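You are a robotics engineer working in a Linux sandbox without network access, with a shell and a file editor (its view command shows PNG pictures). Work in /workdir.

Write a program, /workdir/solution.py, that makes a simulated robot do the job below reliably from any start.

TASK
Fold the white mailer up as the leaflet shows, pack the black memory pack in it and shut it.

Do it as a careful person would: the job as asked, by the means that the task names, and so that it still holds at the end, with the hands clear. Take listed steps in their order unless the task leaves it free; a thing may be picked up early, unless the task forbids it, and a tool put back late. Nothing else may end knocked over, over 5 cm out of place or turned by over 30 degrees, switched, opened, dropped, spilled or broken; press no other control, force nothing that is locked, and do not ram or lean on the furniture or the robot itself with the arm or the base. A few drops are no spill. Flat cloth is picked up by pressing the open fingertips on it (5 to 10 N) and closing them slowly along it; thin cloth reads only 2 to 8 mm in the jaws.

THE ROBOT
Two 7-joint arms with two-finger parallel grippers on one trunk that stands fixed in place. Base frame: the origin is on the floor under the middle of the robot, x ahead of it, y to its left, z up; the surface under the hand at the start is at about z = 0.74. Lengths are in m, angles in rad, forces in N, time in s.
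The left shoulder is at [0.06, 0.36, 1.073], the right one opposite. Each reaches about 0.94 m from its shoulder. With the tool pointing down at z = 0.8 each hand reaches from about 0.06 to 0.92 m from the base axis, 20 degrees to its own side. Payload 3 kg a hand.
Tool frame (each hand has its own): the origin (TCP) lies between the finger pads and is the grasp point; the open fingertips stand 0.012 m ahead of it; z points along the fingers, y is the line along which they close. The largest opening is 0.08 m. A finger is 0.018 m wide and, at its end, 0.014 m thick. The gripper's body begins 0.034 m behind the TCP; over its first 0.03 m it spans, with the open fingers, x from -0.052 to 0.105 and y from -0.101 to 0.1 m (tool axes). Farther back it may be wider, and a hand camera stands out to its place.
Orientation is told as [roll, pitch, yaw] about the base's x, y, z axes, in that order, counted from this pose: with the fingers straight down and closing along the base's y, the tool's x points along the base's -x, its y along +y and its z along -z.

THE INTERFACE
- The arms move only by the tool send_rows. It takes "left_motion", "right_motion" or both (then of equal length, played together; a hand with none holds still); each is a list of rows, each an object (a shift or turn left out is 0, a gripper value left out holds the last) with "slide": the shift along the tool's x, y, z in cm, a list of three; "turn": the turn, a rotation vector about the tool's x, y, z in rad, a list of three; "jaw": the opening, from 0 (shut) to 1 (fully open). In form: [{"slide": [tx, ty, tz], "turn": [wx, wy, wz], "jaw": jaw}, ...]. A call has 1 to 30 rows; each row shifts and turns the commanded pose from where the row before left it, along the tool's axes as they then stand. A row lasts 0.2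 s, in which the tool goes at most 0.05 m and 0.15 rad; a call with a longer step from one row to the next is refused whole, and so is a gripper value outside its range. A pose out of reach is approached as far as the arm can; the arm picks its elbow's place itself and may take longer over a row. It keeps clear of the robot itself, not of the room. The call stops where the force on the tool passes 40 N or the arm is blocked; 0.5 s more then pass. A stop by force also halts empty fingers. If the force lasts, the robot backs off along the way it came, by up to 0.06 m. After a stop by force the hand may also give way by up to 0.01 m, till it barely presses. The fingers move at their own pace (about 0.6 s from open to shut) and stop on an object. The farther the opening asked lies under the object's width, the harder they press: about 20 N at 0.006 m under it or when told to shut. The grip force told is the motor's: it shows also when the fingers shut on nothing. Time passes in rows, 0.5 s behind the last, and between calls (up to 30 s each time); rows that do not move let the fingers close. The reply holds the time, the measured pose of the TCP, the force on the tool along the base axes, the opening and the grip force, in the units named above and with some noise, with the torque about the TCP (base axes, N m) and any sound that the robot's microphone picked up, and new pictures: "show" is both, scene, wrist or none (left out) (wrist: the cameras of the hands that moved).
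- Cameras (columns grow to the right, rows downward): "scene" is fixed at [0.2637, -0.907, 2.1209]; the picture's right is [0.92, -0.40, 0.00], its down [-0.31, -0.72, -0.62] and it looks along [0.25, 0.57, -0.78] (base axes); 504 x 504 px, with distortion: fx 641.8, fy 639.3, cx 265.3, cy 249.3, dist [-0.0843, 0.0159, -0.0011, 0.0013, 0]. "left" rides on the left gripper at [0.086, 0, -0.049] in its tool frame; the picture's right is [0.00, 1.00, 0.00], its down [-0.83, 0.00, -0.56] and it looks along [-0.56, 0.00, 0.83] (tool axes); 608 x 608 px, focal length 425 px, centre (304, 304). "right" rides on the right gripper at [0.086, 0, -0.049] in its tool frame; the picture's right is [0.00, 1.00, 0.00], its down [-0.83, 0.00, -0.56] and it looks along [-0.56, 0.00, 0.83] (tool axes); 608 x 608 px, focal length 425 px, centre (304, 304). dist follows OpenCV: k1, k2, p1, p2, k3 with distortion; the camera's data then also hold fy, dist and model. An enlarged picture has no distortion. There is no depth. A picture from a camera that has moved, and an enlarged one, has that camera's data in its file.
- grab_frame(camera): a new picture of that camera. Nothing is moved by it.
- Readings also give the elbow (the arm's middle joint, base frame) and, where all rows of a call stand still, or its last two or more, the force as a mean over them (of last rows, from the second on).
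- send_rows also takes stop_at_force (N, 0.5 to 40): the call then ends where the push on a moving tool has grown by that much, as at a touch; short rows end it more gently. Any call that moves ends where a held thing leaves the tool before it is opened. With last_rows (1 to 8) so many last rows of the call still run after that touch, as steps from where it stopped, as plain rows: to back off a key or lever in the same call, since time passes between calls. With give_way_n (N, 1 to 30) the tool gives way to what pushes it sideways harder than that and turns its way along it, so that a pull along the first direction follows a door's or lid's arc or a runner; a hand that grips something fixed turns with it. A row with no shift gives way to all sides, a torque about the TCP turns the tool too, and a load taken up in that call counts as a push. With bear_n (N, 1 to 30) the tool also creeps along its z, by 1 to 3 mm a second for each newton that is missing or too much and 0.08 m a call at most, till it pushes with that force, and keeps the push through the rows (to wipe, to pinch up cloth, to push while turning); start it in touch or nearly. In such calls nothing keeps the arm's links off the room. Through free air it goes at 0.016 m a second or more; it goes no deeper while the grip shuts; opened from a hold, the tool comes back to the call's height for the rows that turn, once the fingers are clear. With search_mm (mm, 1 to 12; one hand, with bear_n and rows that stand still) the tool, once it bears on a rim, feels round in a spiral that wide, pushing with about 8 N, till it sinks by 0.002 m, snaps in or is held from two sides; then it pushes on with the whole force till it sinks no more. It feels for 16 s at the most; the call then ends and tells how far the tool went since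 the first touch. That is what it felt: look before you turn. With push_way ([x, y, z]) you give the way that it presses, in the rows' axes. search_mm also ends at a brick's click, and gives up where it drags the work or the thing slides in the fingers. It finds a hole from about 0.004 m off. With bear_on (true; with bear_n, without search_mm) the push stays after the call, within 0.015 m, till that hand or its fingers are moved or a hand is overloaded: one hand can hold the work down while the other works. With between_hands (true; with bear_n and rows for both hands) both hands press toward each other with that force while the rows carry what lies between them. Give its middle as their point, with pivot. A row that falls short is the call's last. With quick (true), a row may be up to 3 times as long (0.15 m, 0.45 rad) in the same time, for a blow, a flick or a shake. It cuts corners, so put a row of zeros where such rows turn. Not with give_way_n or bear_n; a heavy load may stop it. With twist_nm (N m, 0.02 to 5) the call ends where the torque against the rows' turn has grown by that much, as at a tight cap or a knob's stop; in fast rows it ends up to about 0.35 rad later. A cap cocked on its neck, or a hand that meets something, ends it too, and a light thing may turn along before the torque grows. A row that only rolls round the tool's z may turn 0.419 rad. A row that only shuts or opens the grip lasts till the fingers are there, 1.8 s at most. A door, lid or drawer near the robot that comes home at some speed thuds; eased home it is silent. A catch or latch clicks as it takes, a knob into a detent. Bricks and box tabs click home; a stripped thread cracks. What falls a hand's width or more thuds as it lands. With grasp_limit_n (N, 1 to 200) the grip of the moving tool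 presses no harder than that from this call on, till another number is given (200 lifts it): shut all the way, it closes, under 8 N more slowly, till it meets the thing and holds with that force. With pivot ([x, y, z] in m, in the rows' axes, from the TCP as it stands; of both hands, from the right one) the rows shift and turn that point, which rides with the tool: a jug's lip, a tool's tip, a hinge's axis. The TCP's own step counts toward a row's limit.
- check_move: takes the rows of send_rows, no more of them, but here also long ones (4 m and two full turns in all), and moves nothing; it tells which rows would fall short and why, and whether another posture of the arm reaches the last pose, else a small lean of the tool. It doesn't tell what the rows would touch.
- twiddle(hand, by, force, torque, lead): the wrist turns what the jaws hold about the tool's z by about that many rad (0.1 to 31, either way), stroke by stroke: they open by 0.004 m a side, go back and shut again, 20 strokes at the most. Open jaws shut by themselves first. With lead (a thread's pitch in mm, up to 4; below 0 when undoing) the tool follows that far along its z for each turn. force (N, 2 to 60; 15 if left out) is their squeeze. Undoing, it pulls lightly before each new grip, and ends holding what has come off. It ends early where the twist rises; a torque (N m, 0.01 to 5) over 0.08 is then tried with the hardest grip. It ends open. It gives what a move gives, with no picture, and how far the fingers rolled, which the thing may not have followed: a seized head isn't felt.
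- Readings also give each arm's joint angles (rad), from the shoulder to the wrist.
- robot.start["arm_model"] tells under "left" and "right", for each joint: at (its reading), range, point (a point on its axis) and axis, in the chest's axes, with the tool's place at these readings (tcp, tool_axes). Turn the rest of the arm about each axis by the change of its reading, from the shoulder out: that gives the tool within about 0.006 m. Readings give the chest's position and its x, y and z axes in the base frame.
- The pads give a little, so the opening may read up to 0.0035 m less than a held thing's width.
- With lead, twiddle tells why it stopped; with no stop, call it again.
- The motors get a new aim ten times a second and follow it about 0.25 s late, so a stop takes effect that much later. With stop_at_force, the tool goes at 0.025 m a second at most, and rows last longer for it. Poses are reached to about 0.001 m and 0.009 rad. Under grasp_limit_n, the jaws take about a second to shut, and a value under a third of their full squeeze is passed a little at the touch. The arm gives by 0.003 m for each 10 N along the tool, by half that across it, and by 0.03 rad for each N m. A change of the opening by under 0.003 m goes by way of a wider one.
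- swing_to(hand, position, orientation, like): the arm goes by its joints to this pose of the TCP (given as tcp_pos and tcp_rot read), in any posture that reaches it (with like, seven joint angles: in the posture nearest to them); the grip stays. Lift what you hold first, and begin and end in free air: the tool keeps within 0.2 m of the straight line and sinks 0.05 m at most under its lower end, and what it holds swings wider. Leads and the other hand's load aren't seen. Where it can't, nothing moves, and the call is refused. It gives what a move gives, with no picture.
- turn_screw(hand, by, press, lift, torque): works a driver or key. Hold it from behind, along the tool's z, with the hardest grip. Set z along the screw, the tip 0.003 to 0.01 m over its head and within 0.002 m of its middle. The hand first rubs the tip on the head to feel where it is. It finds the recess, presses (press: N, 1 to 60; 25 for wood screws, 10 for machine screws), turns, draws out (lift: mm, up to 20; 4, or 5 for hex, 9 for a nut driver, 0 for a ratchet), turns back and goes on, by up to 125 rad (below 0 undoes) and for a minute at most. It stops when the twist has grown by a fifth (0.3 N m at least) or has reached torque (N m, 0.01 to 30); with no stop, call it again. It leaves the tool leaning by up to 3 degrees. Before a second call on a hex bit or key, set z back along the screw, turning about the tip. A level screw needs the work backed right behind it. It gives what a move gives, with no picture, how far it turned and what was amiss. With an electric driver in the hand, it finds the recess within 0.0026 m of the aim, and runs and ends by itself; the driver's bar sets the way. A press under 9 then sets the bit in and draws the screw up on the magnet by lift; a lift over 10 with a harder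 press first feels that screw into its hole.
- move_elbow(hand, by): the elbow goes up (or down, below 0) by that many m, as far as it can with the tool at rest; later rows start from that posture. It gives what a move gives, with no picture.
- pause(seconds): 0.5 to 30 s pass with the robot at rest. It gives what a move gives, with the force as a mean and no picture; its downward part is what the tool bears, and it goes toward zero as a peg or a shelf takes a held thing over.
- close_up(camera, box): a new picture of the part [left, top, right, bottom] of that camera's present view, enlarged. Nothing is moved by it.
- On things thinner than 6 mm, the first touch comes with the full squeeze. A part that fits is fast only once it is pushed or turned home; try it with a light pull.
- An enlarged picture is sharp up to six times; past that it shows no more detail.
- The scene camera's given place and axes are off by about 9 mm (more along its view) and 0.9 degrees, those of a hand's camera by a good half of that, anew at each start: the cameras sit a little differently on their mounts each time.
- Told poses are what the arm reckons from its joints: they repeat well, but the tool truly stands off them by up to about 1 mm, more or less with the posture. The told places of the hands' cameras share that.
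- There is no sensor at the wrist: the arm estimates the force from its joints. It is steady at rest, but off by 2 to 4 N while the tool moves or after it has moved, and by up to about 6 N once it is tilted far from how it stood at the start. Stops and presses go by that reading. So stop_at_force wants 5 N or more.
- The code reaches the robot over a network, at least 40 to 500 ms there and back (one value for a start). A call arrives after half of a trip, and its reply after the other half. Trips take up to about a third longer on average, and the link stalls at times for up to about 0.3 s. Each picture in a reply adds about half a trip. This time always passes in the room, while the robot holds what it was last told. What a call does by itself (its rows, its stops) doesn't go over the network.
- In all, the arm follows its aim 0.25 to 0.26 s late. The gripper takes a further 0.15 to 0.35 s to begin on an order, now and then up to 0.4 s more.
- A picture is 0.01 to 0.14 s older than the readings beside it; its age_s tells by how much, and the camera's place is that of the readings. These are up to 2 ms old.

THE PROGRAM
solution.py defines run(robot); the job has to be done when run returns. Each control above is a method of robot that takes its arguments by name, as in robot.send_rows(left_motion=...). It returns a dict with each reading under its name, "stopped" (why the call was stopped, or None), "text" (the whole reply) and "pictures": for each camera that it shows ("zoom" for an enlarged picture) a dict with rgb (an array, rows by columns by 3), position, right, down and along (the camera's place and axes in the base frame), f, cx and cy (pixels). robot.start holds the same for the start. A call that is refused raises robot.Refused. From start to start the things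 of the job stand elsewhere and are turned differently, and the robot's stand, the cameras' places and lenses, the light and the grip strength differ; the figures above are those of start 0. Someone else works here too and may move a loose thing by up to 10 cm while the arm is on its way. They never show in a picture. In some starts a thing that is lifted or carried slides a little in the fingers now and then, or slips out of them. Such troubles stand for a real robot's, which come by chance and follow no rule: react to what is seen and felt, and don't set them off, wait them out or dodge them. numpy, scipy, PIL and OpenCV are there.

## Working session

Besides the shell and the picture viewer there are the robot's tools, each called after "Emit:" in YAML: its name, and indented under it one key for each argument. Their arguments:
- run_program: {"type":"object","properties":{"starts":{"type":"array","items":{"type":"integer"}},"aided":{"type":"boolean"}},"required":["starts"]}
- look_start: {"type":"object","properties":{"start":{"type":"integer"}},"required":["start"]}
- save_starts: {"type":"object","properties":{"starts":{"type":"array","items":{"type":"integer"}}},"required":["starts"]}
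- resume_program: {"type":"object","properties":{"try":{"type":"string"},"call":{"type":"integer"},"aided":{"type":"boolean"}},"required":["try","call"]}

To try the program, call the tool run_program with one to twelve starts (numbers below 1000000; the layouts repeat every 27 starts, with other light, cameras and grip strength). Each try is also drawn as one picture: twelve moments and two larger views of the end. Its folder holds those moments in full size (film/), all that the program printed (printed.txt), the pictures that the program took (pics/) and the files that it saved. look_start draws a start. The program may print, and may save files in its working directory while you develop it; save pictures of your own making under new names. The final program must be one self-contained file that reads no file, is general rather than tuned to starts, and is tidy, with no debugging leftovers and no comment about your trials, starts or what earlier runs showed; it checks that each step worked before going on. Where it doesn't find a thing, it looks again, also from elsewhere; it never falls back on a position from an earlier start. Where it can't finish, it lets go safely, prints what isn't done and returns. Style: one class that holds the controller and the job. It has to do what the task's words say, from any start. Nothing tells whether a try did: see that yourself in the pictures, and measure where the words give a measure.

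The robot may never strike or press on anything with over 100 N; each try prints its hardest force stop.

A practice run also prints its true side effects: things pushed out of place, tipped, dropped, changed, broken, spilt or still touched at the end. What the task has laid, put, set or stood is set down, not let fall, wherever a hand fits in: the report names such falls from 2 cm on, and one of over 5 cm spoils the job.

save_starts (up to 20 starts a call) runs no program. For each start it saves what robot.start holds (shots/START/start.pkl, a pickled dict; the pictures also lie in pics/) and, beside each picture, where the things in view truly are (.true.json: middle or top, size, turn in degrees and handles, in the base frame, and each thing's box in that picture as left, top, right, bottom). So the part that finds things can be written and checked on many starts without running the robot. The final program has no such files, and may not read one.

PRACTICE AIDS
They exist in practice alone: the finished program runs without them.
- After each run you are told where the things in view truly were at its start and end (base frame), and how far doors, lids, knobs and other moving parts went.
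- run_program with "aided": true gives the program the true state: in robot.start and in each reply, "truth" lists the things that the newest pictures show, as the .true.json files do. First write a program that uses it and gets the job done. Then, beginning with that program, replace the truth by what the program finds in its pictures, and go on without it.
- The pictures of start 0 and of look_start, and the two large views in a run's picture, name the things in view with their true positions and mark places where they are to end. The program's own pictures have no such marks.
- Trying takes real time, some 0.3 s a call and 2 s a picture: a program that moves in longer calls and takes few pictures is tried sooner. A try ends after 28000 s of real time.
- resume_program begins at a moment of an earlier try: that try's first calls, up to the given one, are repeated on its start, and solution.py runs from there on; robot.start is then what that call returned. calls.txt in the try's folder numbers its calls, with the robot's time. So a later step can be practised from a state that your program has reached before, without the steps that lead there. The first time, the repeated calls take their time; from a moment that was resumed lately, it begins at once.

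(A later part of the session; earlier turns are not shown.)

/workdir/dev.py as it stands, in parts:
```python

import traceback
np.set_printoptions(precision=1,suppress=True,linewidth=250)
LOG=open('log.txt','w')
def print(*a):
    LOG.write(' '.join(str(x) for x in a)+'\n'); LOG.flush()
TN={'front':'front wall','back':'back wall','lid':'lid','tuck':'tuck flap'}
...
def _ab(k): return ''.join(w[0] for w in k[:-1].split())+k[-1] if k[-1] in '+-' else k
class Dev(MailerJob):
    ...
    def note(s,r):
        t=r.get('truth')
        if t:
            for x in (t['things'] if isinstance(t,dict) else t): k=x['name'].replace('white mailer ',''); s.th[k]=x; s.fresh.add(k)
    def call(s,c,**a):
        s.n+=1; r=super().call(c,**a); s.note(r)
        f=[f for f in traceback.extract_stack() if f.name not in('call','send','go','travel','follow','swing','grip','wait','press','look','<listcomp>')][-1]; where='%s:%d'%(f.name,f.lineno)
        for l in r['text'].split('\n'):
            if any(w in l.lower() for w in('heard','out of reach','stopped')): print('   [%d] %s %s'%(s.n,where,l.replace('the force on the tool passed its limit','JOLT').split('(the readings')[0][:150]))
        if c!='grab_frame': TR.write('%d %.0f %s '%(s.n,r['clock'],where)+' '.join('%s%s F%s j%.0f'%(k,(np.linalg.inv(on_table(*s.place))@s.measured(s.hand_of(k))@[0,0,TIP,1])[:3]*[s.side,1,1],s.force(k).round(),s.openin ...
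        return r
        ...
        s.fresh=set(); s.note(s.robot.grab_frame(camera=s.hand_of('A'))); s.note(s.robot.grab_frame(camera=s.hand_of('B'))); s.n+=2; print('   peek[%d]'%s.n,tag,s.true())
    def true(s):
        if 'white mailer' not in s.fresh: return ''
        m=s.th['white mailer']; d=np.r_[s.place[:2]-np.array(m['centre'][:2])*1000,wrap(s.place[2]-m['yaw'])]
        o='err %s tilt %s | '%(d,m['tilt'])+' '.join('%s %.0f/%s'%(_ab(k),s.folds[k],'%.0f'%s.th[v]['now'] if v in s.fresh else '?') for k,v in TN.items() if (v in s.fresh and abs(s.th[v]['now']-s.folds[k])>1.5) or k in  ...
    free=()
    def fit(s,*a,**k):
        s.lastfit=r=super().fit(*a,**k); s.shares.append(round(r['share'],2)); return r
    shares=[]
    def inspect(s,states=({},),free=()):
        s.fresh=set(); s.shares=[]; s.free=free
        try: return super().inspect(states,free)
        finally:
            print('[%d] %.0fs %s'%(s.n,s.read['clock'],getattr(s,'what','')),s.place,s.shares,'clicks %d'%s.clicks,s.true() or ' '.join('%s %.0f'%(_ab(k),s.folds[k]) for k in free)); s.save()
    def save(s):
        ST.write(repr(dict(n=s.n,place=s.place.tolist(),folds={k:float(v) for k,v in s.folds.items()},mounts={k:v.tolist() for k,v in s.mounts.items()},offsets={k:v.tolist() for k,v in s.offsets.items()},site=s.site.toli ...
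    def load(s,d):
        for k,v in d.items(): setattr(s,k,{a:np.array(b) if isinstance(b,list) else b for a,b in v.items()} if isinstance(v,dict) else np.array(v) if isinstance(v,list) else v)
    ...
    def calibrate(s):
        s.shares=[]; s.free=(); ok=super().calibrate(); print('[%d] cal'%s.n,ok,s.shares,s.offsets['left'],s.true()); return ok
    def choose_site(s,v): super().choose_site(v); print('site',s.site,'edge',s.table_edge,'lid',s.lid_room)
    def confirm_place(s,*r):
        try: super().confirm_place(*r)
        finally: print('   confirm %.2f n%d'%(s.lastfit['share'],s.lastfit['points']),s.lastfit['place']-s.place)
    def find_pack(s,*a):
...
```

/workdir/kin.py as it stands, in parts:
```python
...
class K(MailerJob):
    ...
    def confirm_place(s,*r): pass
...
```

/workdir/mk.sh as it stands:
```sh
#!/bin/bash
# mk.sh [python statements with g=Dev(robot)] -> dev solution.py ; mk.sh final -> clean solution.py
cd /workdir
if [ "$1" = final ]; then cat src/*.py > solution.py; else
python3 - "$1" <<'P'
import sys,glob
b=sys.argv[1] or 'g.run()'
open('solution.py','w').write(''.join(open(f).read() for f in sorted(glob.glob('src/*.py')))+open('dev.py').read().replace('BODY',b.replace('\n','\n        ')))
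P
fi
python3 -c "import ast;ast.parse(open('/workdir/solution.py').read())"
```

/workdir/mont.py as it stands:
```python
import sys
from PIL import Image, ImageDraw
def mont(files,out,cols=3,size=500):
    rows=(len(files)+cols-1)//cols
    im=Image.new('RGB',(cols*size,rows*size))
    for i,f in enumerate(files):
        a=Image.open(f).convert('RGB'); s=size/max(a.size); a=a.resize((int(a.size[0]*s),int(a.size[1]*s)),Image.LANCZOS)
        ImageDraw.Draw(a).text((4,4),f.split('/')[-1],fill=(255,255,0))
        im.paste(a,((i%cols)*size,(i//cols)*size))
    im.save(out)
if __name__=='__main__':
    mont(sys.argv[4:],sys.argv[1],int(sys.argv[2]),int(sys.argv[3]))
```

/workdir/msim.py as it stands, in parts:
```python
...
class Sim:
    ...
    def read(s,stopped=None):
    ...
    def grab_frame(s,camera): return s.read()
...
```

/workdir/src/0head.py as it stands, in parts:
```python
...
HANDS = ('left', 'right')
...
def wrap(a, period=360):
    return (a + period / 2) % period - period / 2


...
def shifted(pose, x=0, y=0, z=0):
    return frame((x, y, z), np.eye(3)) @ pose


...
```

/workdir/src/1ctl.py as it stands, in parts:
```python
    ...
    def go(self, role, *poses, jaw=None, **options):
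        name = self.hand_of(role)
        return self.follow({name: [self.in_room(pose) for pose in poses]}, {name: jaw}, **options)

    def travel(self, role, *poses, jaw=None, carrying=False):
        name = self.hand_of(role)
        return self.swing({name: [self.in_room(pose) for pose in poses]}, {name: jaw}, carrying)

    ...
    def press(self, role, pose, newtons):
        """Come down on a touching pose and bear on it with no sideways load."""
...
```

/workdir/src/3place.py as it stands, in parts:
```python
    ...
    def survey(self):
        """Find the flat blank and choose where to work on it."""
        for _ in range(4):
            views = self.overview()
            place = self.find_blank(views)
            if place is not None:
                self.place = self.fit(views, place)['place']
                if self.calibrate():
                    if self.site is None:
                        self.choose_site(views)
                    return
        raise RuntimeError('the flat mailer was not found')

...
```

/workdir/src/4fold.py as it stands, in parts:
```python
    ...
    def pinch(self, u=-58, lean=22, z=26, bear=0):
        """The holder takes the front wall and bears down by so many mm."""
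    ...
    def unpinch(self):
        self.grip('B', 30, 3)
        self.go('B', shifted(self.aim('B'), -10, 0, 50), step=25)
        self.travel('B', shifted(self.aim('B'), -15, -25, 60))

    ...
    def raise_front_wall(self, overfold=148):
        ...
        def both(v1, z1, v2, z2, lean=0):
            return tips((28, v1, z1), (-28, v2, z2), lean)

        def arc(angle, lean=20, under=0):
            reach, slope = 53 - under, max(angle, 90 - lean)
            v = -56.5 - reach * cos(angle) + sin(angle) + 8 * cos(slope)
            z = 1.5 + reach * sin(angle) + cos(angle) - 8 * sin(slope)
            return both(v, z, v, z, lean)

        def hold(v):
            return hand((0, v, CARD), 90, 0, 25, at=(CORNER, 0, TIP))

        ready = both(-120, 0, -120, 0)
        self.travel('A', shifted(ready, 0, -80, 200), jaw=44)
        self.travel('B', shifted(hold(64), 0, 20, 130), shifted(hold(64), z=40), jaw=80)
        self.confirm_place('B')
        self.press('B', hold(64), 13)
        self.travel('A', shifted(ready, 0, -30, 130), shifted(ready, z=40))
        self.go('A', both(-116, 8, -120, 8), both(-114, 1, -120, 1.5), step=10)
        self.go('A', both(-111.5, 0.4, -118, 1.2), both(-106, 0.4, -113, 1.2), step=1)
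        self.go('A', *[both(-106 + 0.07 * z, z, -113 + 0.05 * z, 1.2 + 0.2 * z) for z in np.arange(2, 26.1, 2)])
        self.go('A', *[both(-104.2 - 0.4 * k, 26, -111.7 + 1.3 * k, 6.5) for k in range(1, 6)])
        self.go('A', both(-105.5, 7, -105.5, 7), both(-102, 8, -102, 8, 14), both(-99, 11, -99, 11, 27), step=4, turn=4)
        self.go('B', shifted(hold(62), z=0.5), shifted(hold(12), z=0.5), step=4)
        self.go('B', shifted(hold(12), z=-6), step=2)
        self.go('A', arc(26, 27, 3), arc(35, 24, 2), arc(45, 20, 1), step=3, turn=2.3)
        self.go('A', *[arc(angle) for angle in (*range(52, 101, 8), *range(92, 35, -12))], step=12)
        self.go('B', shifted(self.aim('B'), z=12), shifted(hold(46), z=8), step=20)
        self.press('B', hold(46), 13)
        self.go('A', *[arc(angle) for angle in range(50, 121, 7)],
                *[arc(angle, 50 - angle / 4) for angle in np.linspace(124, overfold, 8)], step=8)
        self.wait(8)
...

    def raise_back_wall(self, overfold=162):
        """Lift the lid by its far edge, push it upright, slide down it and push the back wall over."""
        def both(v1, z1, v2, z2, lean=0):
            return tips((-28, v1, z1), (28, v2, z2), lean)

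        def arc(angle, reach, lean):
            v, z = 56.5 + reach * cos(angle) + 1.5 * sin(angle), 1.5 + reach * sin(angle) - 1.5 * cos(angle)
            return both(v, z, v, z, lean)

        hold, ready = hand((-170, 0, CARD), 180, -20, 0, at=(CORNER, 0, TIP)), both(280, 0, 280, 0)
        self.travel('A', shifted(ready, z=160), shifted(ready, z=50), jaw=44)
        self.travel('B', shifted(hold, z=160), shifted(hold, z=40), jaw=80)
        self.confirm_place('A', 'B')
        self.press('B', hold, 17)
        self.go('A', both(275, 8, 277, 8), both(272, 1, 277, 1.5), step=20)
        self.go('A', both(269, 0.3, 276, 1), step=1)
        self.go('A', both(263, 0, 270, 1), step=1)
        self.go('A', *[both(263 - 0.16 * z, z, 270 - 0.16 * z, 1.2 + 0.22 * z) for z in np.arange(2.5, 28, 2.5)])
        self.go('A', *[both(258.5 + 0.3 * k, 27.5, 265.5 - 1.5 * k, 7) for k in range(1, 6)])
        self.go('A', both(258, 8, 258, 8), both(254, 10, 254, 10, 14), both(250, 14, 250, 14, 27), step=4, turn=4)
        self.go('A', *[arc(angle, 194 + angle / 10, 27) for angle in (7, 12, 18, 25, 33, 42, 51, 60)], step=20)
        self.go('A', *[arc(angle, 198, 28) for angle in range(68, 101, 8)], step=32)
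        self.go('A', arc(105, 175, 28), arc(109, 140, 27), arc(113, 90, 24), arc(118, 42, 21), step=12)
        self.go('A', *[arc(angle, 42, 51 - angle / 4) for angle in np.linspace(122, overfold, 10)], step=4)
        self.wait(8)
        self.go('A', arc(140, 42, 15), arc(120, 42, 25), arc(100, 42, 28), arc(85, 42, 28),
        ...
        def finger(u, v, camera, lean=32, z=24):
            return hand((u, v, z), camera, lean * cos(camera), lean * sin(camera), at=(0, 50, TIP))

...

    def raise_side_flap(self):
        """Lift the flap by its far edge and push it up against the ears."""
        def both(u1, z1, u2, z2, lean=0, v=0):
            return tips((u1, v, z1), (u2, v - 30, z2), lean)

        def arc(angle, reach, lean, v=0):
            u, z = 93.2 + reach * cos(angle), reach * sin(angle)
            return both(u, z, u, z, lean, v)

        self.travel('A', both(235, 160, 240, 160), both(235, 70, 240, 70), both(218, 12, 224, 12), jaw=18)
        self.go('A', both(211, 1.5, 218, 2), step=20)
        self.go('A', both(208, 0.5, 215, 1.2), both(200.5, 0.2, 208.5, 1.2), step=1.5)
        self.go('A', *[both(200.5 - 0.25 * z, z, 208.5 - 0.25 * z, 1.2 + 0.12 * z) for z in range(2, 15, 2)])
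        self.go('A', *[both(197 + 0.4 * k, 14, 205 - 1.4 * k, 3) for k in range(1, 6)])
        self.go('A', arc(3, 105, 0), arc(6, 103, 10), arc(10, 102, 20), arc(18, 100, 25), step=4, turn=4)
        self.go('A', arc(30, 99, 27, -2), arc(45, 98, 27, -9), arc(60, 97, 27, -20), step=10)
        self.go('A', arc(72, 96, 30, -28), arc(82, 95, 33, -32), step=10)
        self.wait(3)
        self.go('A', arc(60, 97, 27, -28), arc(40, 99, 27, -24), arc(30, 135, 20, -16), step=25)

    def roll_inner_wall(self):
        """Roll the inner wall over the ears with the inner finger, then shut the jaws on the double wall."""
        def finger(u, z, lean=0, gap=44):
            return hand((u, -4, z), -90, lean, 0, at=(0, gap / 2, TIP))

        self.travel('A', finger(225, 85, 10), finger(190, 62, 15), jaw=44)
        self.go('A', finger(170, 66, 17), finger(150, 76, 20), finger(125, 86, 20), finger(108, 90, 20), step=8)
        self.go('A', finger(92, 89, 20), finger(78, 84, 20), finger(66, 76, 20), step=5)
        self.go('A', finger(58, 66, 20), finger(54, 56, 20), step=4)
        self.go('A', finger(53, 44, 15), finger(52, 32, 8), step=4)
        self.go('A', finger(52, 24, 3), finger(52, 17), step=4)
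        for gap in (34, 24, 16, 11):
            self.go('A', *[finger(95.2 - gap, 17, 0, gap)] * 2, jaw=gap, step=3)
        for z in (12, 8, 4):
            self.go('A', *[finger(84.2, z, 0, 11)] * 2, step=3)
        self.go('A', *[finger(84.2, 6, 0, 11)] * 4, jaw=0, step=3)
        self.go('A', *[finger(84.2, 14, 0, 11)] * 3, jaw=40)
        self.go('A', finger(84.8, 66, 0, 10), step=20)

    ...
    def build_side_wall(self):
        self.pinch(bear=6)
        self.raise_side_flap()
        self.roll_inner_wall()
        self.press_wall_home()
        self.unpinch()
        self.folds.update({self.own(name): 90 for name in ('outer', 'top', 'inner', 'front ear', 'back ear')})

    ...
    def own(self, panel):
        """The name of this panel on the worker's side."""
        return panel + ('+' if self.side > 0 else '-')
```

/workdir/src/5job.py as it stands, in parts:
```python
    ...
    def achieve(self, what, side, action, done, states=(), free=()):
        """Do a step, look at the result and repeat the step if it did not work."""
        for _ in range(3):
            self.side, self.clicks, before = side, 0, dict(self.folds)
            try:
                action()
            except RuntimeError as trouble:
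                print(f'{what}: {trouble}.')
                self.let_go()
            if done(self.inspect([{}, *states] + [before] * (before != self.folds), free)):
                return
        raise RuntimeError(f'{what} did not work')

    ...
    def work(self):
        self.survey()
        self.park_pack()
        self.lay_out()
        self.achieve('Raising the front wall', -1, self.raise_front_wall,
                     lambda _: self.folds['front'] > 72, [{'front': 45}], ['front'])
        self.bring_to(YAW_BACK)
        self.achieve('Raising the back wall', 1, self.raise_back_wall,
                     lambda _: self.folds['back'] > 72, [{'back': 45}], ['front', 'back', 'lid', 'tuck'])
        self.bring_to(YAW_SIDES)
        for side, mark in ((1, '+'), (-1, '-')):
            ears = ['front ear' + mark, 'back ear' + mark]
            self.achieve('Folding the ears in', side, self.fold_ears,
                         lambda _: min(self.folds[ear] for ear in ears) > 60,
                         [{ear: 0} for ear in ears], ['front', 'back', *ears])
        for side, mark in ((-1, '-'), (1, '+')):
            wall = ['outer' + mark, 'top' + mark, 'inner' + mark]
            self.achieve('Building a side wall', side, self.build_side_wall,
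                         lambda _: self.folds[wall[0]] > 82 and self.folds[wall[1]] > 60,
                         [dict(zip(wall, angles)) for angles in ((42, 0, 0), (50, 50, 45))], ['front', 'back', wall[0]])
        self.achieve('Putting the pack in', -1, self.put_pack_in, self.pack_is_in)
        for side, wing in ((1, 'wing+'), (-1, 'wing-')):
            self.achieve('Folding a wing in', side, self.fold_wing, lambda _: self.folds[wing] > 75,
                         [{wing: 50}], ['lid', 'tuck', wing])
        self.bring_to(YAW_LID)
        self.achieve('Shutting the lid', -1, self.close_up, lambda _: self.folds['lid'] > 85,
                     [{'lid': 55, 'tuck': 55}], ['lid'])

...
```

```bash
cd /workdir; for s in 0 22 26; do echo "== $s"; grep -v "cal True\|pack" runs/040_start$s/log.txt | cut -c1-170 | head -22; done; echo == 4; grep -v "cal True\|pack" runs/040_start4/log.txt | cut -c1-200 | tail -48
```

```text
== 0
site [559. -65.] edge 474.0 lid 689.0
   confirm 0.55 n86 [-0.1 -0.7 -0. ]
[50] 86s  [569.8 -37.6 175.6] [0.55] clicks 0 err [-0.2 -0.6 -0.4] tilt 0 | 
   confirm 0.30 n44 [-1.1 -0.3  0.5]
[66] 117s  [559.2 -64.1 191.3] [0.56] clicks 0 err [-0.8 -0.1  0.3] tilt 0 | 
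   confirm 0.59 n48 [-1.2  0.5 -0.6]
   peek[99] raise_front_wall:823 err [-1.3  0.   0.3] tilt 0 | 
   peek[102] raise_front_wall:824 err [-1.3  0.   0.3] tilt 0 | 
   peek[105] raise_front_wall:825 err [-1.3  0.   0.3] tilt 8 | front 0/2 back 0/8
   peek[108] raise_front_wall:826 err [-1.3  0.   0.3] tilt 0 | 
   peek[111] raise_front_wall:827 err [-1.3  0.   0.3] tilt 0 | 
   peek[114] raise_front_wall:828 err [-1.3 -1.   0.3] tilt 0 | 
   peek[117] raise_front_wall:829 err [-1.3 -1.   0.3] tilt 0 | 
   peek[120] raise_front_wall:830 err [-1.3 -1.   0.3] tilt 0 | 
   peek[123] raise_front_wall:831 err [-1.3 -1.   0.3] tilt 0 | 
   peek[126] raise_front_wall:832 err [-1.3 -1.   0.3] tilt 0 | 
   peek[133] raise_front_wall:834 err [-1.3 -1.   0.3] tilt 0 | 
   peek[137] raise_front_wall:837 err [-1.3 -1.   0.3] tilt 0 | 
   peek[140] raise_front_wall:839 err [-1.3 -1.   0.3] tilt 0 | 
[146] 234s Raising the front wall [558.9 -63.5 191.3] [0.42, 0.54, 0.54] clicks 0 err [-1.1 -0.5  0.3] tilt 0 | front 1/0
   confirm 0.59 n47 [ 0.4 -2.7  0.4]
   peek[158] raise_front_wall:823 err [-1.1 -0.5  0.3] tilt 0 | front 1/0
== 22
site [ 550. -161.] edge 374.0 lid 695.0
[61] 102s  [ 573.7 -210.5 -149.6] [0.17, 0.61] clicks 0 err [-1.3  1.5  0.4] tilt 0 | 
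   confirm 0.50 n84 [ 0.4 -1.6  0.2]
[76] 135s  [ 549.8 -160.1 -168. ] [0.69] clicks 0 err [-1.2  0.9 -0. ] tilt 0 | 
   confirm 0.89 n75 [ 0.2 -1.6 -0.5]
   peek[108] raise_front_wall:823 err [-1.1  2.2  0.1] tilt 0 | 
   peek[111] raise_front_wall:824 err [-2.1  2.2  0.1] tilt 0 | 
   peek[114] raise_front_wall:825 err [-2.1  3.2  0.1] tilt 8 | front 0/2 back 0/8
   peek[117] raise_front_wall:826 err [-2.1  2.2  0.1] tilt 0 | 
   peek[120] raise_front_wall:827 err [-2.1  2.2  0.1] tilt 0 | 
   peek[123] raise_front_wall:828 err [-2.1  2.2  0.1] tilt 0 | 
   peek[126] raise_front_wall:829 err [-2.1  2.2  0.1] tilt 0 | 
   peek[129] raise_front_wall:830 err [-2.1  2.2  0.1] tilt 0 | 
   peek[132] raise_front_wall:831 err [-2.1  2.2  0.1] tilt 0 | 
   peek[135] raise_front_wall:832 err [-2.1  2.2  0.1] tilt 0 | 
   peek[142] raise_front_wall:834 err [-2.1  2.2  0.1] tilt 0 | 
   peek[146] raise_front_wall:837 err [-2.1  2.2  0.1] tilt 0 | 
   peek[149] raise_front_wall:839 err [-2.1  2.2  0.1] tilt 0 | 
[155] 251s Raising the front wall [ 550.3 -160.3 -168. ] [0.56, 0.72, 0.72] clicks 0 err [-1.7  1.7 -0. ] tilt 0 | front 1/1
   confirm 0.90 n76 [ 0.1 -1.5 -0.7]
   peek[167] raise_front_wall:823 err [-1.7  1.7 -0. ] tilt 0 | front 1/1
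   peek[170] raise_front_wall:824 err [-1.7  1.7 -0. ] tilt 0 | front 1/0
== 26
site [ 550. -213.] edge 426.0 lid 513.0
   confirm 0.49 n77 [ 0.1 -0.7 -0.3]
[49] 99s  [ 551.  -212.9 -168. ] [0.66] clicks 0 err [-0.   0.1 -0. ] tilt 0 | 
   confirm 0.58 n48 [ 0.7 -4.9  0.5]
   peek[81] raise_front_wall:823 err [-0.5  0.   0.1] tilt 0 | 
   peek[84] raise_front_wall:824 err [-0.5  1.   0.1] tilt 0 | 
   peek[87] raise_front_wall:825 err [-0.5  1.   0.1] tilt 0 | 
   peek[90] raise_front_wall:826 err [-0.5  1.   0.1] tilt 0 | 
   peek[93] raise_front_wall:827 err [-0.5  1.   0.1] tilt 0 | 
   peek[96] raise_front_wall:828 err [-0.5  0.   0.1] tilt 0 | 
   peek[99] raise_front_wall:829 err [-0.5  0.   0.1] tilt 0 | 
   peek[102] raise_front_wall:830 err [-0.5  0.   0.1] tilt 0 | 
   peek[105] raise_front_wall:831 err [-1.5  0.   0.1] tilt 0 | 
   peek[108] raise_front_wall:832 err [-1.5  0.   0.1] tilt 0 | 
   peek[115] raise_front_wall:834 err [-1.5  0.   0.1] tilt 0 | 
   peek[119] raise_front_wall:837 err [-1.5  0.   0.1] tilt 0 | 
   peek[122] raise_front_wall:839 err [-0.5  0.   0.1] tilt 0 | 
[128] 245s Raising the front wall [ 551.6 -213.6 -168.1] [0.54, 0.65, 0.65] clicks 0 err [ 0.6 -0.6 -0.1] tilt 0 | front 1/1
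   confirm 0.54 n45 [ 1.2 -4.9  0.5]
   peek[140] raise_front_wall:823 err [-0.4 -0.6  0.9] tilt 0 | front 1/1
   peek[143] raise_front_wall:824 err [-0.4  1.4  0.9] tilt 0 | front 1/0
   peek[146] raise_front_wall:825 err [-0.4  2.4  0.9] tilt 9 | front 1/2 back 0/9
== 4
   peek[116] raise_front_wall:824 err [-0.2  0.3  0.1] tilt 0 | 
   peek[119] raise_front_wall:825 err [-1.2  1.3  0.1] tilt 8 | front 0/2 back 0/8
   peek[122] raise_front_wall:826 err [-1.2  1.3  0.1] tilt 0 | 
   peek[125] raise_front_wall:827 err [-1.2  1.3  0.1] tilt 0 | 
   peek[128] raise_front_wall:828 err [-0.2  0.3  0.1] tilt 0 | 
   peek[131] raise_front_wall:829 err [-0.2  0.3  0.1] tilt 0 | 
   peek[134] raise_front_wall:830 err [-0.2  0.3  0.1] tilt 0 | 
   peek[137] raise_front_wall:831 err [-0.2  0.3  0.1] tilt 0 | 
   peek[140] raise_front_wall:832 err [-0.2  0.3  0.1] tilt 0 | 
   peek[147] raise_front_wall:834 err [-0.2  0.3  0.1] tilt 0 | 
   peek[151] raise_front_wall:837 err [-0.2  0.3  0.1] tilt 0 | 
   peek[154] raise_front_wall:839 err [-0.2  0.3  0.1] tilt 0 | 
[159] 250s Raising the front wall [ 550.4  -66.6 -168.2] [0.65, 0.81, 0.81] clicks 0 err [ 0.4 -0.6 -0.2] tilt 0 | front 1/0
   confirm 0.87 n71 [ 1.7 -1.9  0.1]
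   peek[171] raise_front_wall:823 err [ 0.4 -0.6 -0.2] tilt 0 | front 1/0
   [172] _pk:1188 stopped in row 9 (right hand): JOLT at 40 N 
   peek[176] raise_front_wall:824 err [-0.6  1.4 -0.2] tilt 0 | front 1/-0
   peek[179] raise_front_wall:825 err [-0.6  1.4 -0.2] tilt 0 | front 1/1
   peek[182] raise_front_wall:826 err [-0.6  1.4 -0.2] tilt 0 | front 1/1
   peek[185] raise_front_wall:827 err [-0.6  1.4 -0.2] tilt 0 | front 1/-0
   peek[188] raise_front_wall:828 err [-0.6  0.4 -0.2] tilt 0 | front 1/-0
   peek[191] raise_front_wall:829 err [-0.6  0.4 -0.2] tilt 0 | front 1/0
   peek[194] raise_front_wall:830 err [-0.6  0.4 -0.2] tilt 0 | front 1/0
   peek[197] raise_front_wall:831 err [-1.6  0.4 -0.2] tilt 0 | front 1/0
   peek[200] raise_front_wall:832 err [-1.6  0.4 -0.2] tilt 0 | front 1/0
   peek[207] raise_front_wall:834 err [-1.6  0.4 -0.2] tilt 0 | front 1/0
   peek[211] raise_front_wall:837 err [-1.6  0.4 -0.2] tilt 0 | front 1/0
   peek[214] raise_front_wall:839 err [-1.6  0.4 -0.2] tilt 0 | front 1/0
[220] 327s Raising the front wall [ 551.8  -67.7 -168.5] [0.65, 0.82, 0.82] clicks 0 err [-0.2 -0.7 -0.5] tilt 0 | front -0/0
   confirm 0.91 n75 [ 1.7 -0.7  0.3]
   peek[232] raise_front_wall:823 err [-0.2 -0.7 -0.5] tilt 0 | front -0/0
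   peek[235] raise_front_wall:824 err [-0.2 -0.7  0.5] tilt 0 | front -0/-0
   peek[238] raise_front_wall:825 err [-0.2  1.3 -0.5] tilt 9 | front -0/2 back 0/9
   peek[241] raise_front_wall:826 err [-0.2  1.3 -0.5] tilt 8 | front -0/2 back 0/8
   peek[244] raise_front_wall:827 err [-1.2  1.3  0.5] tilt 8 | front -0/2 back 0/8
   peek[247] raise_front_wall:828 err [-1.2  0.3  0.5] tilt 5 | front -0/10 back 0/5
   peek[250] raise_front_wall:829 err [-1.2  0.3  0.5] tilt 1 | front -0/21
   peek[253] raise_front_wall:830 err [-1.2 -0.7  0.5] tilt 0 | front -0/46
   peek[256] raise_front_wall:831 err [-1.2 -0.7  0.5] tilt 0 | front -0/47
   peek[259] raise_front_wall:832 err [-0.2 -0.7  0.5] tilt 0 | front -0/47
   peek[266] raise_front_wall:834 err [-1.2  1.3  0.5] tilt 0 | front -0/145 fe+ 0/-22 fe- 0/-22
   peek[270] raise_front_wall:837 err [-1.2  1.3  0.5] tilt 0 | front -0/86 fe+ 0/-12 fe- 0/-12
   peek[273] raise_front_wall:839 err [-1.2  1.3  0.5] tilt 0 | front -0/86 fe+ 0/-12 fe- 0/-12
[278] 400s Raising the front wall [ 552.9  -69.2 -168.7] [0.62, 0.58, 0.6] clicks 0 err [-0.1 -0.2  0.3] tilt 0 | front 90/86 fe+ 0/-12 fe- 0/-12
[290] 424s Turning the mailer [ 499.9  -62.9 -135.3] [0.67] clicks 0 err [-0.1  0.1 -0.3] tilt 0 | front 90/86 fe+ 0/-12 fe- 0/-12
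   confirm 0.39 n84 [-0.7  0.7  0. ]
[326] 518s Raising the back wall [ 499.9  -62.9 -135.3] [0.31, 0.22, 0.23, 0.31, 0.22, 0.23, 0.34, 0.25, 0.25, 0.34, 0.24, 0.26, 0.27, 0.21, 0.21, 0.27, 0.21, 0.21] clicks 0 err [ 3.9 -3.9  0.7] tilt 
The job is not done: the mailer was lost from sight.
```

```bash
cd /workdir; for s in 0 26; do grep -A0 "_pk\|raise_front" runs/040_start$s/trace.txt | sed -n 6,13p | cut -c1-190; done; echo; sed -n '/^22[0-9] /,/^245 /p' runs/040_start4/trace.txt | cut -c1-190 | tail -9; echo; grep "^29[1-9]\|^3[01][0-9]" runs/040_start4/trace.txt | cut -c1-190; ls runs/040_start4/pics | tail -14; python3 mont.py /tmp/m.png 3 500 $(ls runs/040_start4/pics/*.png | tail -6)
```

```text
94 170 _pk:1188 A[  -0.1 -208.9  200.1] F[ 0. -1.  0.] j44 B[-0.6 55.9  6.7] F[-2. -2. 17.] j80 q [ 0.1  0.1  0.3 -0.  -0.9] [ 0.1  0.6  0.3  0.7 -2.1]
95 170 _pk:1188 A[  -0.1 -208.9  200. ] F[ 1. -0.  0.] j44 B[-0.6 55.9  6.7] F[-2. -2. 17.] j80 q [ 0.1  0.1  0.3 -0.  -0.9] [ 0.1  0.6  0.3  0.7 -2.1]
96 172 raise_front_wall:822 A[  -0.1 -129.1   40.3] F[ 2. -1. -0.] j44 B[-0.6 55.9  6.7] F[-3. -2. 18.] j80 q [ 0.3  0.5  0.3 -0.3 -0.6] [ 0.1  0.6  0.3  0.7 -2.1]
97 174 _pk:1188 A[   1.8 -125.4    1. ] F[ 1. -1.  1.] j44 B[-0.6 55.9  6.7] F[-2. -2. 17.] j80 q [ 0.3  0.6  0.2 -0.3 -0.7] [ 0.1  0.6  0.3  0.7 -2.1]
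100 177 _pk:1188 A[   1.6 -120.6    1. ] F[ 1. -7.  4.] j44 B[-0.6 55.9  6.7] F[-2. -2. 16.] j80 q [ 0.3  0.7  0.3 -0.3 -0.7] [ 0.1  0.6  0.3  0.7 -2.1]
103 181 _pk:1188 A[   2.  -118.5   15.4] F[ 5. -3. -2.] j44 B[-0.5 56.1  6.7] F[-2. -1. 16.] j80 q [ 0.8  0.6 -0.3 -0.7 -0.2] [ 0.1  0.6  0.3  0.7 -2.1]
106 183 _pk:1188 A[   0.1 -114.5   16.2] F[ 3. -2.  0.] j44 B[-0.4 56.   6.7] F[-1. -0. 15.] j80 q [ 0.8  0.6 -0.3 -0.7 -0.1] [ 0.1  0.6  0.3  0.7 -2.1]
109 187 _pk:1188 A[  -0.1 -106.8    7.6] F[-1.  1.  2.] j44 B[-0.4 56.   6.7] F[-2. -1. 16.] j80 q [-0.2  0.8  0.6 -0.2 -0.9] [ 0.1  0.6  0.3  0.7 -2.1]
76 160 _pk:1188 A[  -0.4 -208.6  199.7] F[ 0. -0. -0.] j44 B[-1.  56.   6.6] F[-3.  0. 12.] j80 q [ 0.5  0.2  0.2 -0.1 -0.6] [-0.3  0.6  0.4  0.5 -2.2]
77 161 _pk:1188 A[  -0.4 -208.6  199.7] F[ 0. -0.  0.] j44 B[-1.  56.   6.6] F[-3. -0. 12.] j80 q [ 0.5  0.2  0.2 -0.1 -0.6] [-0.3  0.6  0.4  0.5 -2.2]
78 163 raise_front_wall:822 A[  -0.4 -128.6   40.4] F[-1.  1.  0.] j44 B[-1.  56.   6.7] F[-4. -1. 12.] j80 q [ 0.7  0.7  0.1 -0.1 -0.5] [-0.3  0.6  0.4  0.5 -2.2]
79 165 _pk:1188 A[   0.7 -125.6    1.3] F[-0. -0. -0.] j44 B[-1.  56.   6.6] F[-4.  0. 11.] j80 q [ 0.6  0.8  0.1 -0.2 -0.6] [-0.3  0.6  0.4  0.5 -2.2]
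82 170 _pk:1188 A[   1.  -120.8    0.9] F[-0. -7.  2.] j44 B[-0.8 57.   6.7] F[-3. -0. 12.] j80 q [ 0.6  0.8  0.1 -0.2 -0.6] [-0.3  0.6  0.4  0.5 -2.2]
85 175 _pk:1188 A[   0.6 -116.2   17. ] F[ 0. -1. -0.] j44 B[-0.7 57.3  6.8] F[-4.  1. 12.] j80 q [ 1.   0.7 -0.2 -0.4 -0.2] [-0.3  0.6  0.4  0.5 -2.2]
88 178 _pk:1188 A[  -0.7 -114.3   16.5] F[ 1. -2.  0.] j44 B[-0.6 57.3  6.7] F[-2.  0. 11.] j80 q [ 1.   0.8 -0.2 -0.4 -0.1] [-0.3  0.6  0.4  0.5 -2.2]
91 184 _pk:1188 A[  -0.5 -106.6    7.5] F[-2. -1. -0.] j44 B[-0.6 57.3  6.8] F[-2. -1. 10.] j80 q [ 0.3  0.8  0.4 -0.  -0.8] [-0.3  0.6  0.4  0.5 -2.2]

227 339 _pk:1188 A[  -0.3 -208.9  200.4] F[ 1. -2. -0.] j44 B[ 0.  55.8  6.8] F[-0.  1.  9.] j80 q [ 0.1  0.   0.3 -0.  -0.9] [ 0.3  0.6  0.1  0.8 -2.2]
228 340 _pk:1188 A[  -0.3 -208.9  200.5] F[ 0. -1.  0.] j44 B[-0.  55.9  6.7] F[-1.  1. 11.] j80 q [ 0.1  0.   0.3 -0.  -0.9] [ 0.3  0.6  0.1  0.8 -2.2]
229 342 raise_front_wall:822 A[  -0.3 -128.9   40.5] F[-2.  1.  2.] j44 B[ 0.1 55.9  6.7] F[-3.  1. 15.] j80 q [ 0.3  0.5  0.3 -0.3 -0.6] [ 0.3  0.6  0.1  0.8 -2.2]
230 343 _pk:1188 A[   0.9 -125.2    1.1] F[-1.  2.  0.] j44 B[ 0.1 55.9  6.7] F[-2.  2. 15.] j80 q [ 0.3  0.6  0.2 -0.3 -0.7] [ 0.3  0.6  0.1  0.8 -2.2]
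233 346 _pk:1188 A[   2.1 -121.     1. ] F[-1. -8.  1.] j44 B[ 0.4 56.4  6.7] F[-2.  4. 14.] j80 q [ 0.3  0.6  0.2 -0.3 -0.7] [ 0.3  0.6  0.1  0.8 -2.2]
236 350 _pk:1188 A[   2.2 -118.6   16.5] F[ 3. -4.  0.] j44 B[ 0.2 57.   6.5] F[ 1.  4. 12.] j80 q [ 0.8  0.6 -0.3 -0.7 -0.2] [ 0.3  0.6  0.1  0.8 -2.2]
239 352 _pk:1188 A[  -0.2 -116.8   15.9] F[-0. -4. -1.] j44 B[ 0.2 57.   6.5] F[-1.  5. 12.] j80 q [ 0.9  0.6 -0.3 -0.7 -0.1] [ 0.3  0.6  0.1  0.8 -2.2]
242 356 _pk:1188 A[  -0.2 -107.6    7.9] F[ 1. -4. -1.] j44 B[ 0.4 57.6  6.5] F[-1.  5. 13.] j80 q [-0.1  0.8  0.6 -0.2 -0.9] [ 0.3  0.6  0.1  0.8 -2.2]
245 360 _pk:1188 A[  -0.1 -108.2    6.3] F[-1. -4. -2.] j44 B[ 1.2  5.8 10.2] F[1. 5. 5.] j80 q [-0.1  0.8  0.6 -0.2 -0.9] [ 0.4  0.6  0.1  0.9 -2.1]

291 428 raise_back_wall:852 A[  0.  289.2  51.2] F[1. 3. 1.] j44 B[ -70.7 -123.1  284.7] F[ 0. -0.  0.] j80 q [ 0.1  0.7  0.   0.  -2.2] [ 0.6 -0.1  0.   0.1 -0.7]
292 432 raise_back_wall:853 A[  0.2 288.9  51.1] F[ 1.  2. -1.] j44 B[-162.1    0.7   45.8] F[-1.  0.  1.] j80 q [ 0.1  0.7  0.   0.  -2.2] [ 0.4  0.7  0.1  0.4 -2.2]
293 433 confirm_place:602 A[  0.1 288.9  50.9] F[-0.  2. -1.] j44 B[-161.6   -0.    45.9] F[-0.  2. -0.] j80 q [ 0.1  0.7  0.   0.  -2.2] [ 0.4  0.7  0.1  0.4 -2.2]
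296 435 _pk:1188 A[  0.3 288.9  51.1] F[ 0.  4. -1.] j44 B[-162.4    0.1    9.1] F[-1.  0.  1.] j80 q [ 0.1  0.7  0.   0.  -2.2] [ 0.4  0.8  0.1  0.4 -2.2]
297 436 _pk:1188 A[  0.4 288.9  51.1] F[-1.  3.  0.] j44 B[-162.3    0.7    6.1] F[ 1. -3. 11.] j80 q [ 0.1  0.7  0.   0.  -2.2] [ 0.4  0.8  0.1  0.4 -2.2]
298 437 _pk:1188 A[  0.4 288.6  51.1] F[-1.  3.  0.] j44 B[-162.3    0.7    6. ] F[ 2. -7. 17.] j80 q [ 0.1  0.7  0.   0.  -2.2] [ 0.4  0.8  0.1  0.4 -2.2]
299 438 _pk:1188 A[  0.2 288.7  51. ] F[-1.  3.  1.] j44 B[-162.3    0.6    6. ] F[ 0. -1. 14.] j80 q [ 0.1  0.7  0.   0.  -2.2] [ 0.4  0.8  0.1  0.4 -2.2]
300 440 _pk:1188 A[ -0.2 283.    1.9] F[-1.  1. -2.] j44 B[-162.3    0.6    6. ] F[ 0. -0. 14.] j80 q [ 0.2  0.8 -0.  -0.  -2.3] [ 0.4  0.8  0.1  0.4 -2.2]
301 441 _pk:1188 A[ -0.1 280.7   1.3] F[ 1.  4. -1.] j44 B[-162.3    0.6    6. ] F[ 0. -0. 14.] j80 q [ 0.2  0.8  0.  -0.  -2.3] [ 0.4  0.8  0.1  0.4 -2.2]
302 443 _pk:1188 A[  0.3 277.2   2.4] F[-0.  8. -3.] j43 B[-162.3    0.5    6. ] F[ 0. -1. 14.] j80 q [ 0.2  0.8 -0.  -0.  -2.3] [ 0.4  0.8  0.1  0.4 -2.2]
303 446 _pk:1188 A[  0.  273.   19.1] F[ 1.  7. -0.] j44 B[-162.4    0.     6.1] F[-0. -2. 15.] j80 q [-0.2  0.7  0.3  0.2 -2.6] [ 0.4  0.8  0.1  0.4 -2.2]
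304 448 _pk:1188 A[  2.5 269.9  18.7] F[ 1.  8. -1.] j44 B[-162.6   -0.1    6.1] F[-1. -1. 16.] j80 q [-0.1  0.7  0.3  0.2 -2.5] [ 0.4  0.8  0.1  0.4 -2.2]
305 451 _pk:1188 A[  2.3 261.8  12.6] F[ 5. 10. -1.] j43 B[-163.2   -0.9    6. ] F[-1. -4. 16.] j80 q [-0.1  0.9  0.2  0.3 -2.4] [ 0.4  0.8  0.1  0.4 -2.2]
306 455 _pk:1188 A[  0.5 164.8 170.9] F[ 2.  3. -2.] j44 B[-163.2   -0.9    6. ] F[-0. -1. 14.] j80 q [-0.   0.4  0.2  0.3 -2.3] [ 0.4  0.8  0.1  0.4 -2.2]
307 456 _pk:1188 A[  0.2  31.6 193.6] F[ 3.  3. -2.] j44 B[-163.3   -0.8    6. ] F[-0. -1. 15.] j80 q [ 0.1  0.2  0.3  0.4 -2.2] [ 0.4  0.8  0.1  0.4 -2.2]
308 460 _pk:1188 A[ 0.8 47.3 38.1] F[2. 6. 2.] j44 B[-163.3   -0.5    6. ] F[-1. -2. 15.] j80 q [ 0.2  0.6  0.3  0.3 -2.2] [ 0.4  0.8  0.1  0.4 -2.2]
309 463 _pk:1188 A[-0.4 30.  24.6] F[ 7. 10. 21.] j43 B[-163.3   -0.5    6. ] F[-1. -3. 18.] j80 q [ 0.3  0.5  0.2  0.2 -2. ] [ 0.4  0.8  0.1  0.4 -2.2]
310 472 raise_back_wall:866 A[-0.4 27.4 21. ] F[ 4.  7. 13.] j43 B[-163.4   -0.5    6. ] F[-1. -3. 17.] j80 q [ 0.3  0.5  0.2  0.2 -2. ] [ 0.4  0.8  0.1  0.4 -2.2]
311 475 _pk:1188 A[  1.  114.1  40.5] F[ 1.  2. -2.] j44 B[-163.4   -0.5    6. ] F[-0. -3. 18.] j80 q [ 0.   0.6  0.3  0.4 -2.4] [ 0.4  0.8  0.1  0.4 -2.2]
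312 478 raise_back_wall:869 A[260.4  99.5 131.3] F[-2.  2. -3.] j44 B[-163.3   -0.4    6. ] F[-2. -3. 15.] j80 q [-0.  -0.3  0.2  0.6 -1.5] [ 0.4  0.8  0.1  0.4 -2.2]
313 479 _pk:1188 A[260.6  99.7 131.1] F[-1. -0. -1.] j44 B[-161.7   -0.2   66. ] F[-0. -0.  0.] j80 q [-0.  -0.3  0.2  0.6 -1.4] [ 0.4  0.7  0.1  0.4 -2.2]
314 483 inspect:587 A[124.5  72.5 285.6] F[-1.  3. -2.] j80 B[ -71.6 -124.9  284.5] F[-1.  1. -1.] j80 q [-0.1 -0.4  0.4  0.2 -1.1] [ 0.5 -0.2  0.1  0.1 -0.8]
315 484 straighten:247 A[123.8  72.3 284.4] F[-3.  2. -2.] j80 B[ -71.8 -125.4  284.8] F[-1.  1.  2.] j80 q [ 0.4 -0.3  0.   0.1 -1. ] [ 0.5 -0.2  0.1  0.1 -0.8]
316 485 inspect:591 A[123.9  72.4 284.5] F[-3.  2. -2.] j80 B[ -71.8 -125.2  284.8] F[-0.  1.  2.] j80 q [ 0.4 -0.3  0.   0.1 -1. ] [ 0.5 -0.2  0.1  0.1 -0.8]
319 502 inspect:587 A[143.7   0.7 283.7] F[-2.  2. -2.] j80 B[   0.6 -143.7  283.9] F[-0. -0. -0.] j80 q [ 0.3 -0.5  0.2  0.1 -0.4] [ 0.6 -0.2  0.2  0.1 -0.1]
335_left.json
335_left.png
360_left.json
360_left.png
361_right.json
361_right.png
364_left.json
364_left.png
365_right.json
365_right.png
369_left.json
369_left.png
370_right.json
370_right.png
```

View /tmp/m.png

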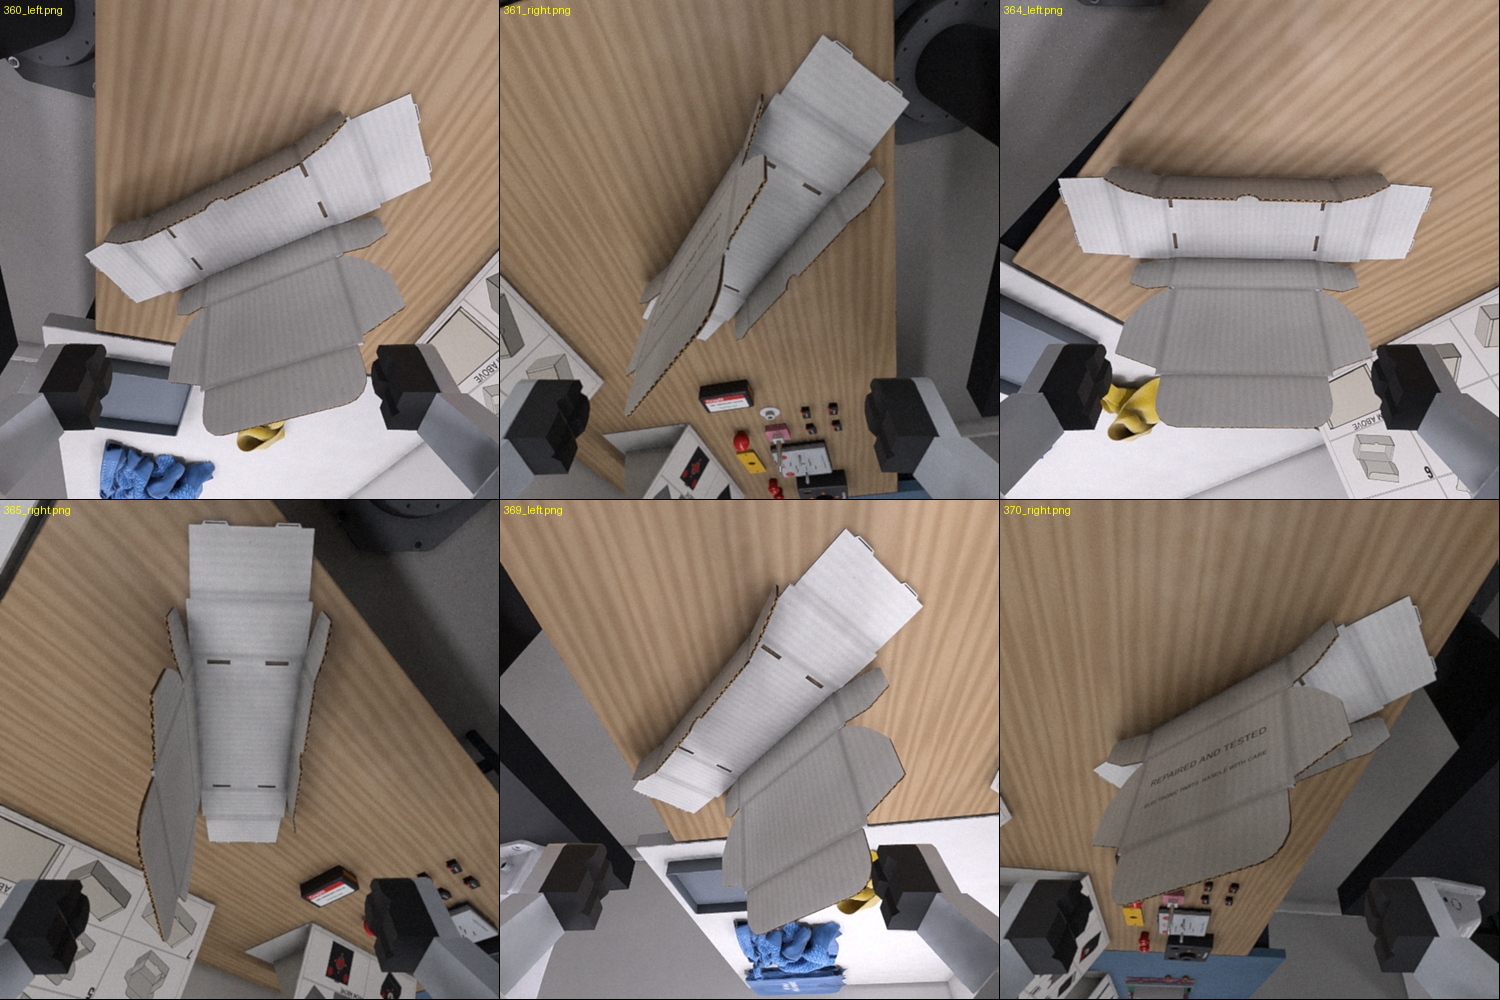

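```bash
cd /workdir
python3 - <<'E'
p='src/4fold.py'; s=open(p).read()
a=s.index("        self.go('A', both(-116, 8, -120, 8)"); b=s.index("        self.go('B', shifted(hold(62)")
s=s[:a]+'''        self.go('A', both(-116, 8, -120, 8), both(-114, 0.5, -119, 1.5), step=10)
        self.go('A', both(-112, -0.4, -117, 1), both(-106, -0.4, -111.5, 1), step=1.5)
        self.go('A', *[both(-106 + 0.06 * z, z, -111.5, 1 + 0.1 * z) for z in (1.5, 3, 5, 7, 9)],
                *[both(-105.4, 9, v, 2) for v in (-109.5, -107.5, -106, -104.8)],
                both(-105, 4.5, -104.6, 4.5), both(-102.2, 8, -102.2, 8, 14), both(-99.2, 14, -99.2, 14, 27), step=3, turn=3)
'''+s[b:]
s=s.replace("self.press('B', hold(64), 13)","self.press('B', hold(64), 15)")
s=s.replace("def raise_back_wall(self, overfold=162)","def raise_back_wall(self, overfold=160)")
s=s.replace('''        self.go('A', both(269, 0.3, 276, 1), step=1)
        self.go('A', both(263, 0, 270, 1), step=1)
''','''        self.go('A', both(269, -0.5, 276, 1), both(263, -0.7, 270, 1), step=1.5)
''')
s=s.replace('''    def raise_side_flap(self):
        """Lift the flap by its far edge and push it up against the ears."""''','''    def raise_side_flap(self):
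        """Lift the flap by its far edge and push it up against the ears."""''')
s=s.replace('''        self.travel('A', both(235, 160, 240, 160)''','''        self.pinch(bear=6)
        self.travel('A', both(235, 160, 240, 160)''')
s=s.replace("both(208, 0.5, 215, 1.2), both(200.5, 0.2, 208.5, 1.2)","both(208, -0.2, 215, 1.2), both(200.5, -0.4, 208.5, 1.2)")
s=s.replace('''arc(30, 135, 20, -16), step=25)
''','''arc(30, 135, 20, -16), step=25)
        self.unpinch()
        self.folds.update({self.own('outer'): 45})
''')
s=s.replace('''        self.pinch(bear=6)
        self.raise_side_flap()
        self.roll_inner_wall()''','''        self.pinch(bear=6)
        self.roll_inner_wall()''')
s=s.replace("self.travel('A', finger(225, 85, 10), finger(190, 62, 15), jaw=44)","self.travel('A', finger(240, 200, 5), finger(235, 85, 10), finger(205, 55, 15), finger(190, 62, 15), jaw=44)")
open(p,'w').write(s)
p='src/5job.py'; s=open(p).read()
s=s.replace('''            self.achieve('Building a side wall',''','''            self.achieve('Raising a side flap', side, self.raise_side_flap, lambda _: self.folds[wall[0]] > 25,
                         [], ['front', 'back', *wall])
            self.achieve('Building a side wall',''')
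s=s.replace("for _ in range(3):\n            self.side, self.clicks","for _ in range(4):\n            self.side, self.clicks")
open(p,'w').write(s)

p='dev.py'; s=open(p).read()
s=s.replace("('call','send','go',","('call','send','_pk','go',")
s=s.replace('''        try: return super().inspect(states,free)
''','''        s.raw=[]; s.expect=(s.place.copy(),dict(s.folds))
        try:
            if not CHEAT or not any(s.folds.values()): return super().inspect(states,free)
            s.fit=lambda v,*a,**k: dict(place=s.place,folds=s.folds,share=1)
            v=super().inspect(states,free); del s.fit
            s.note(s.robot.grab_frame(camera='scene')); s.n+=1
            m=s.th['white mailer']; print('   truth',{_ab(k):round(s.th[n]['now']) for k,n in TN.items() if n in s.fresh and abs(s.th[n]['now'])>2.5})
            P=[np.array(s.th[k]['centre'][:2])*1000 for k in ('white mailer',)]
            s.place=np.r_[P[0]+s.bias[:2],s.place[2]+wrap(m['yaw']-s.place[2])]; s.folds.update({k:s.th[n]['now'] for k,n in TN.items() if n in s.fresh}); return v
''')
s=s.replace('''        finally:
            print('[%d] %.0fs''','''        finally:
            pickle.dump(dict(raw=s.raw,what=getattr(s,'what',''),expect=s.expect,mounts=s.mounts,offsets=s.offsets,bias=s.bias,th={k:s.th[k] for k in s.fresh},read={h+'_opening':.08 for h in HANDS}),open('dump%03d.pkl'%s.n,'wb'))
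            print('[%d] %.0fs''')
s=s.replace("    shares=[]\n","""    shares=[]; raw=[]; bias=np.zeros(3)
    def prepare(s,c,p): s.raw=s.raw[-7:]+[(c,{k:(np.asarray(v,np.uint8) if k=='rgb' else v) for k,v in p.items()})]; return super().prepare(c,p)
""")
s=s.replace("ok=super().calibrate(); print","ok=super().calibrate(); s.bias=s.place-np.r_[np.array(s.th['white mailer']['centre'][:2])*1000,0] if 'white mailer' in s.th else s.bias; print")
s=s.replace("import traceback\n","import traceback,pickle\nCHEAT=False\n")
s=s.replace("site=s.site.tolist(),","bias=s.bias.tolist(),site=s.site.tolist(),")
s=s.replace('''        try: super().confirm_place(*r)
''','''        if CHEAT: return
        try: super().confirm_place(*r)
''')
open(p,'w').write(s)
E
./mk.sh "global CHEAT; CHEAT=True; g.run()"; python3 kin.py "chain((550,-62))"
```

```text
(550, -62) -168 -135: B s A s C{'5-5 send:170': 6} C{'5-5 send:170': 1, '6-5 send:170': -5} D D F f E E s G t=531
```

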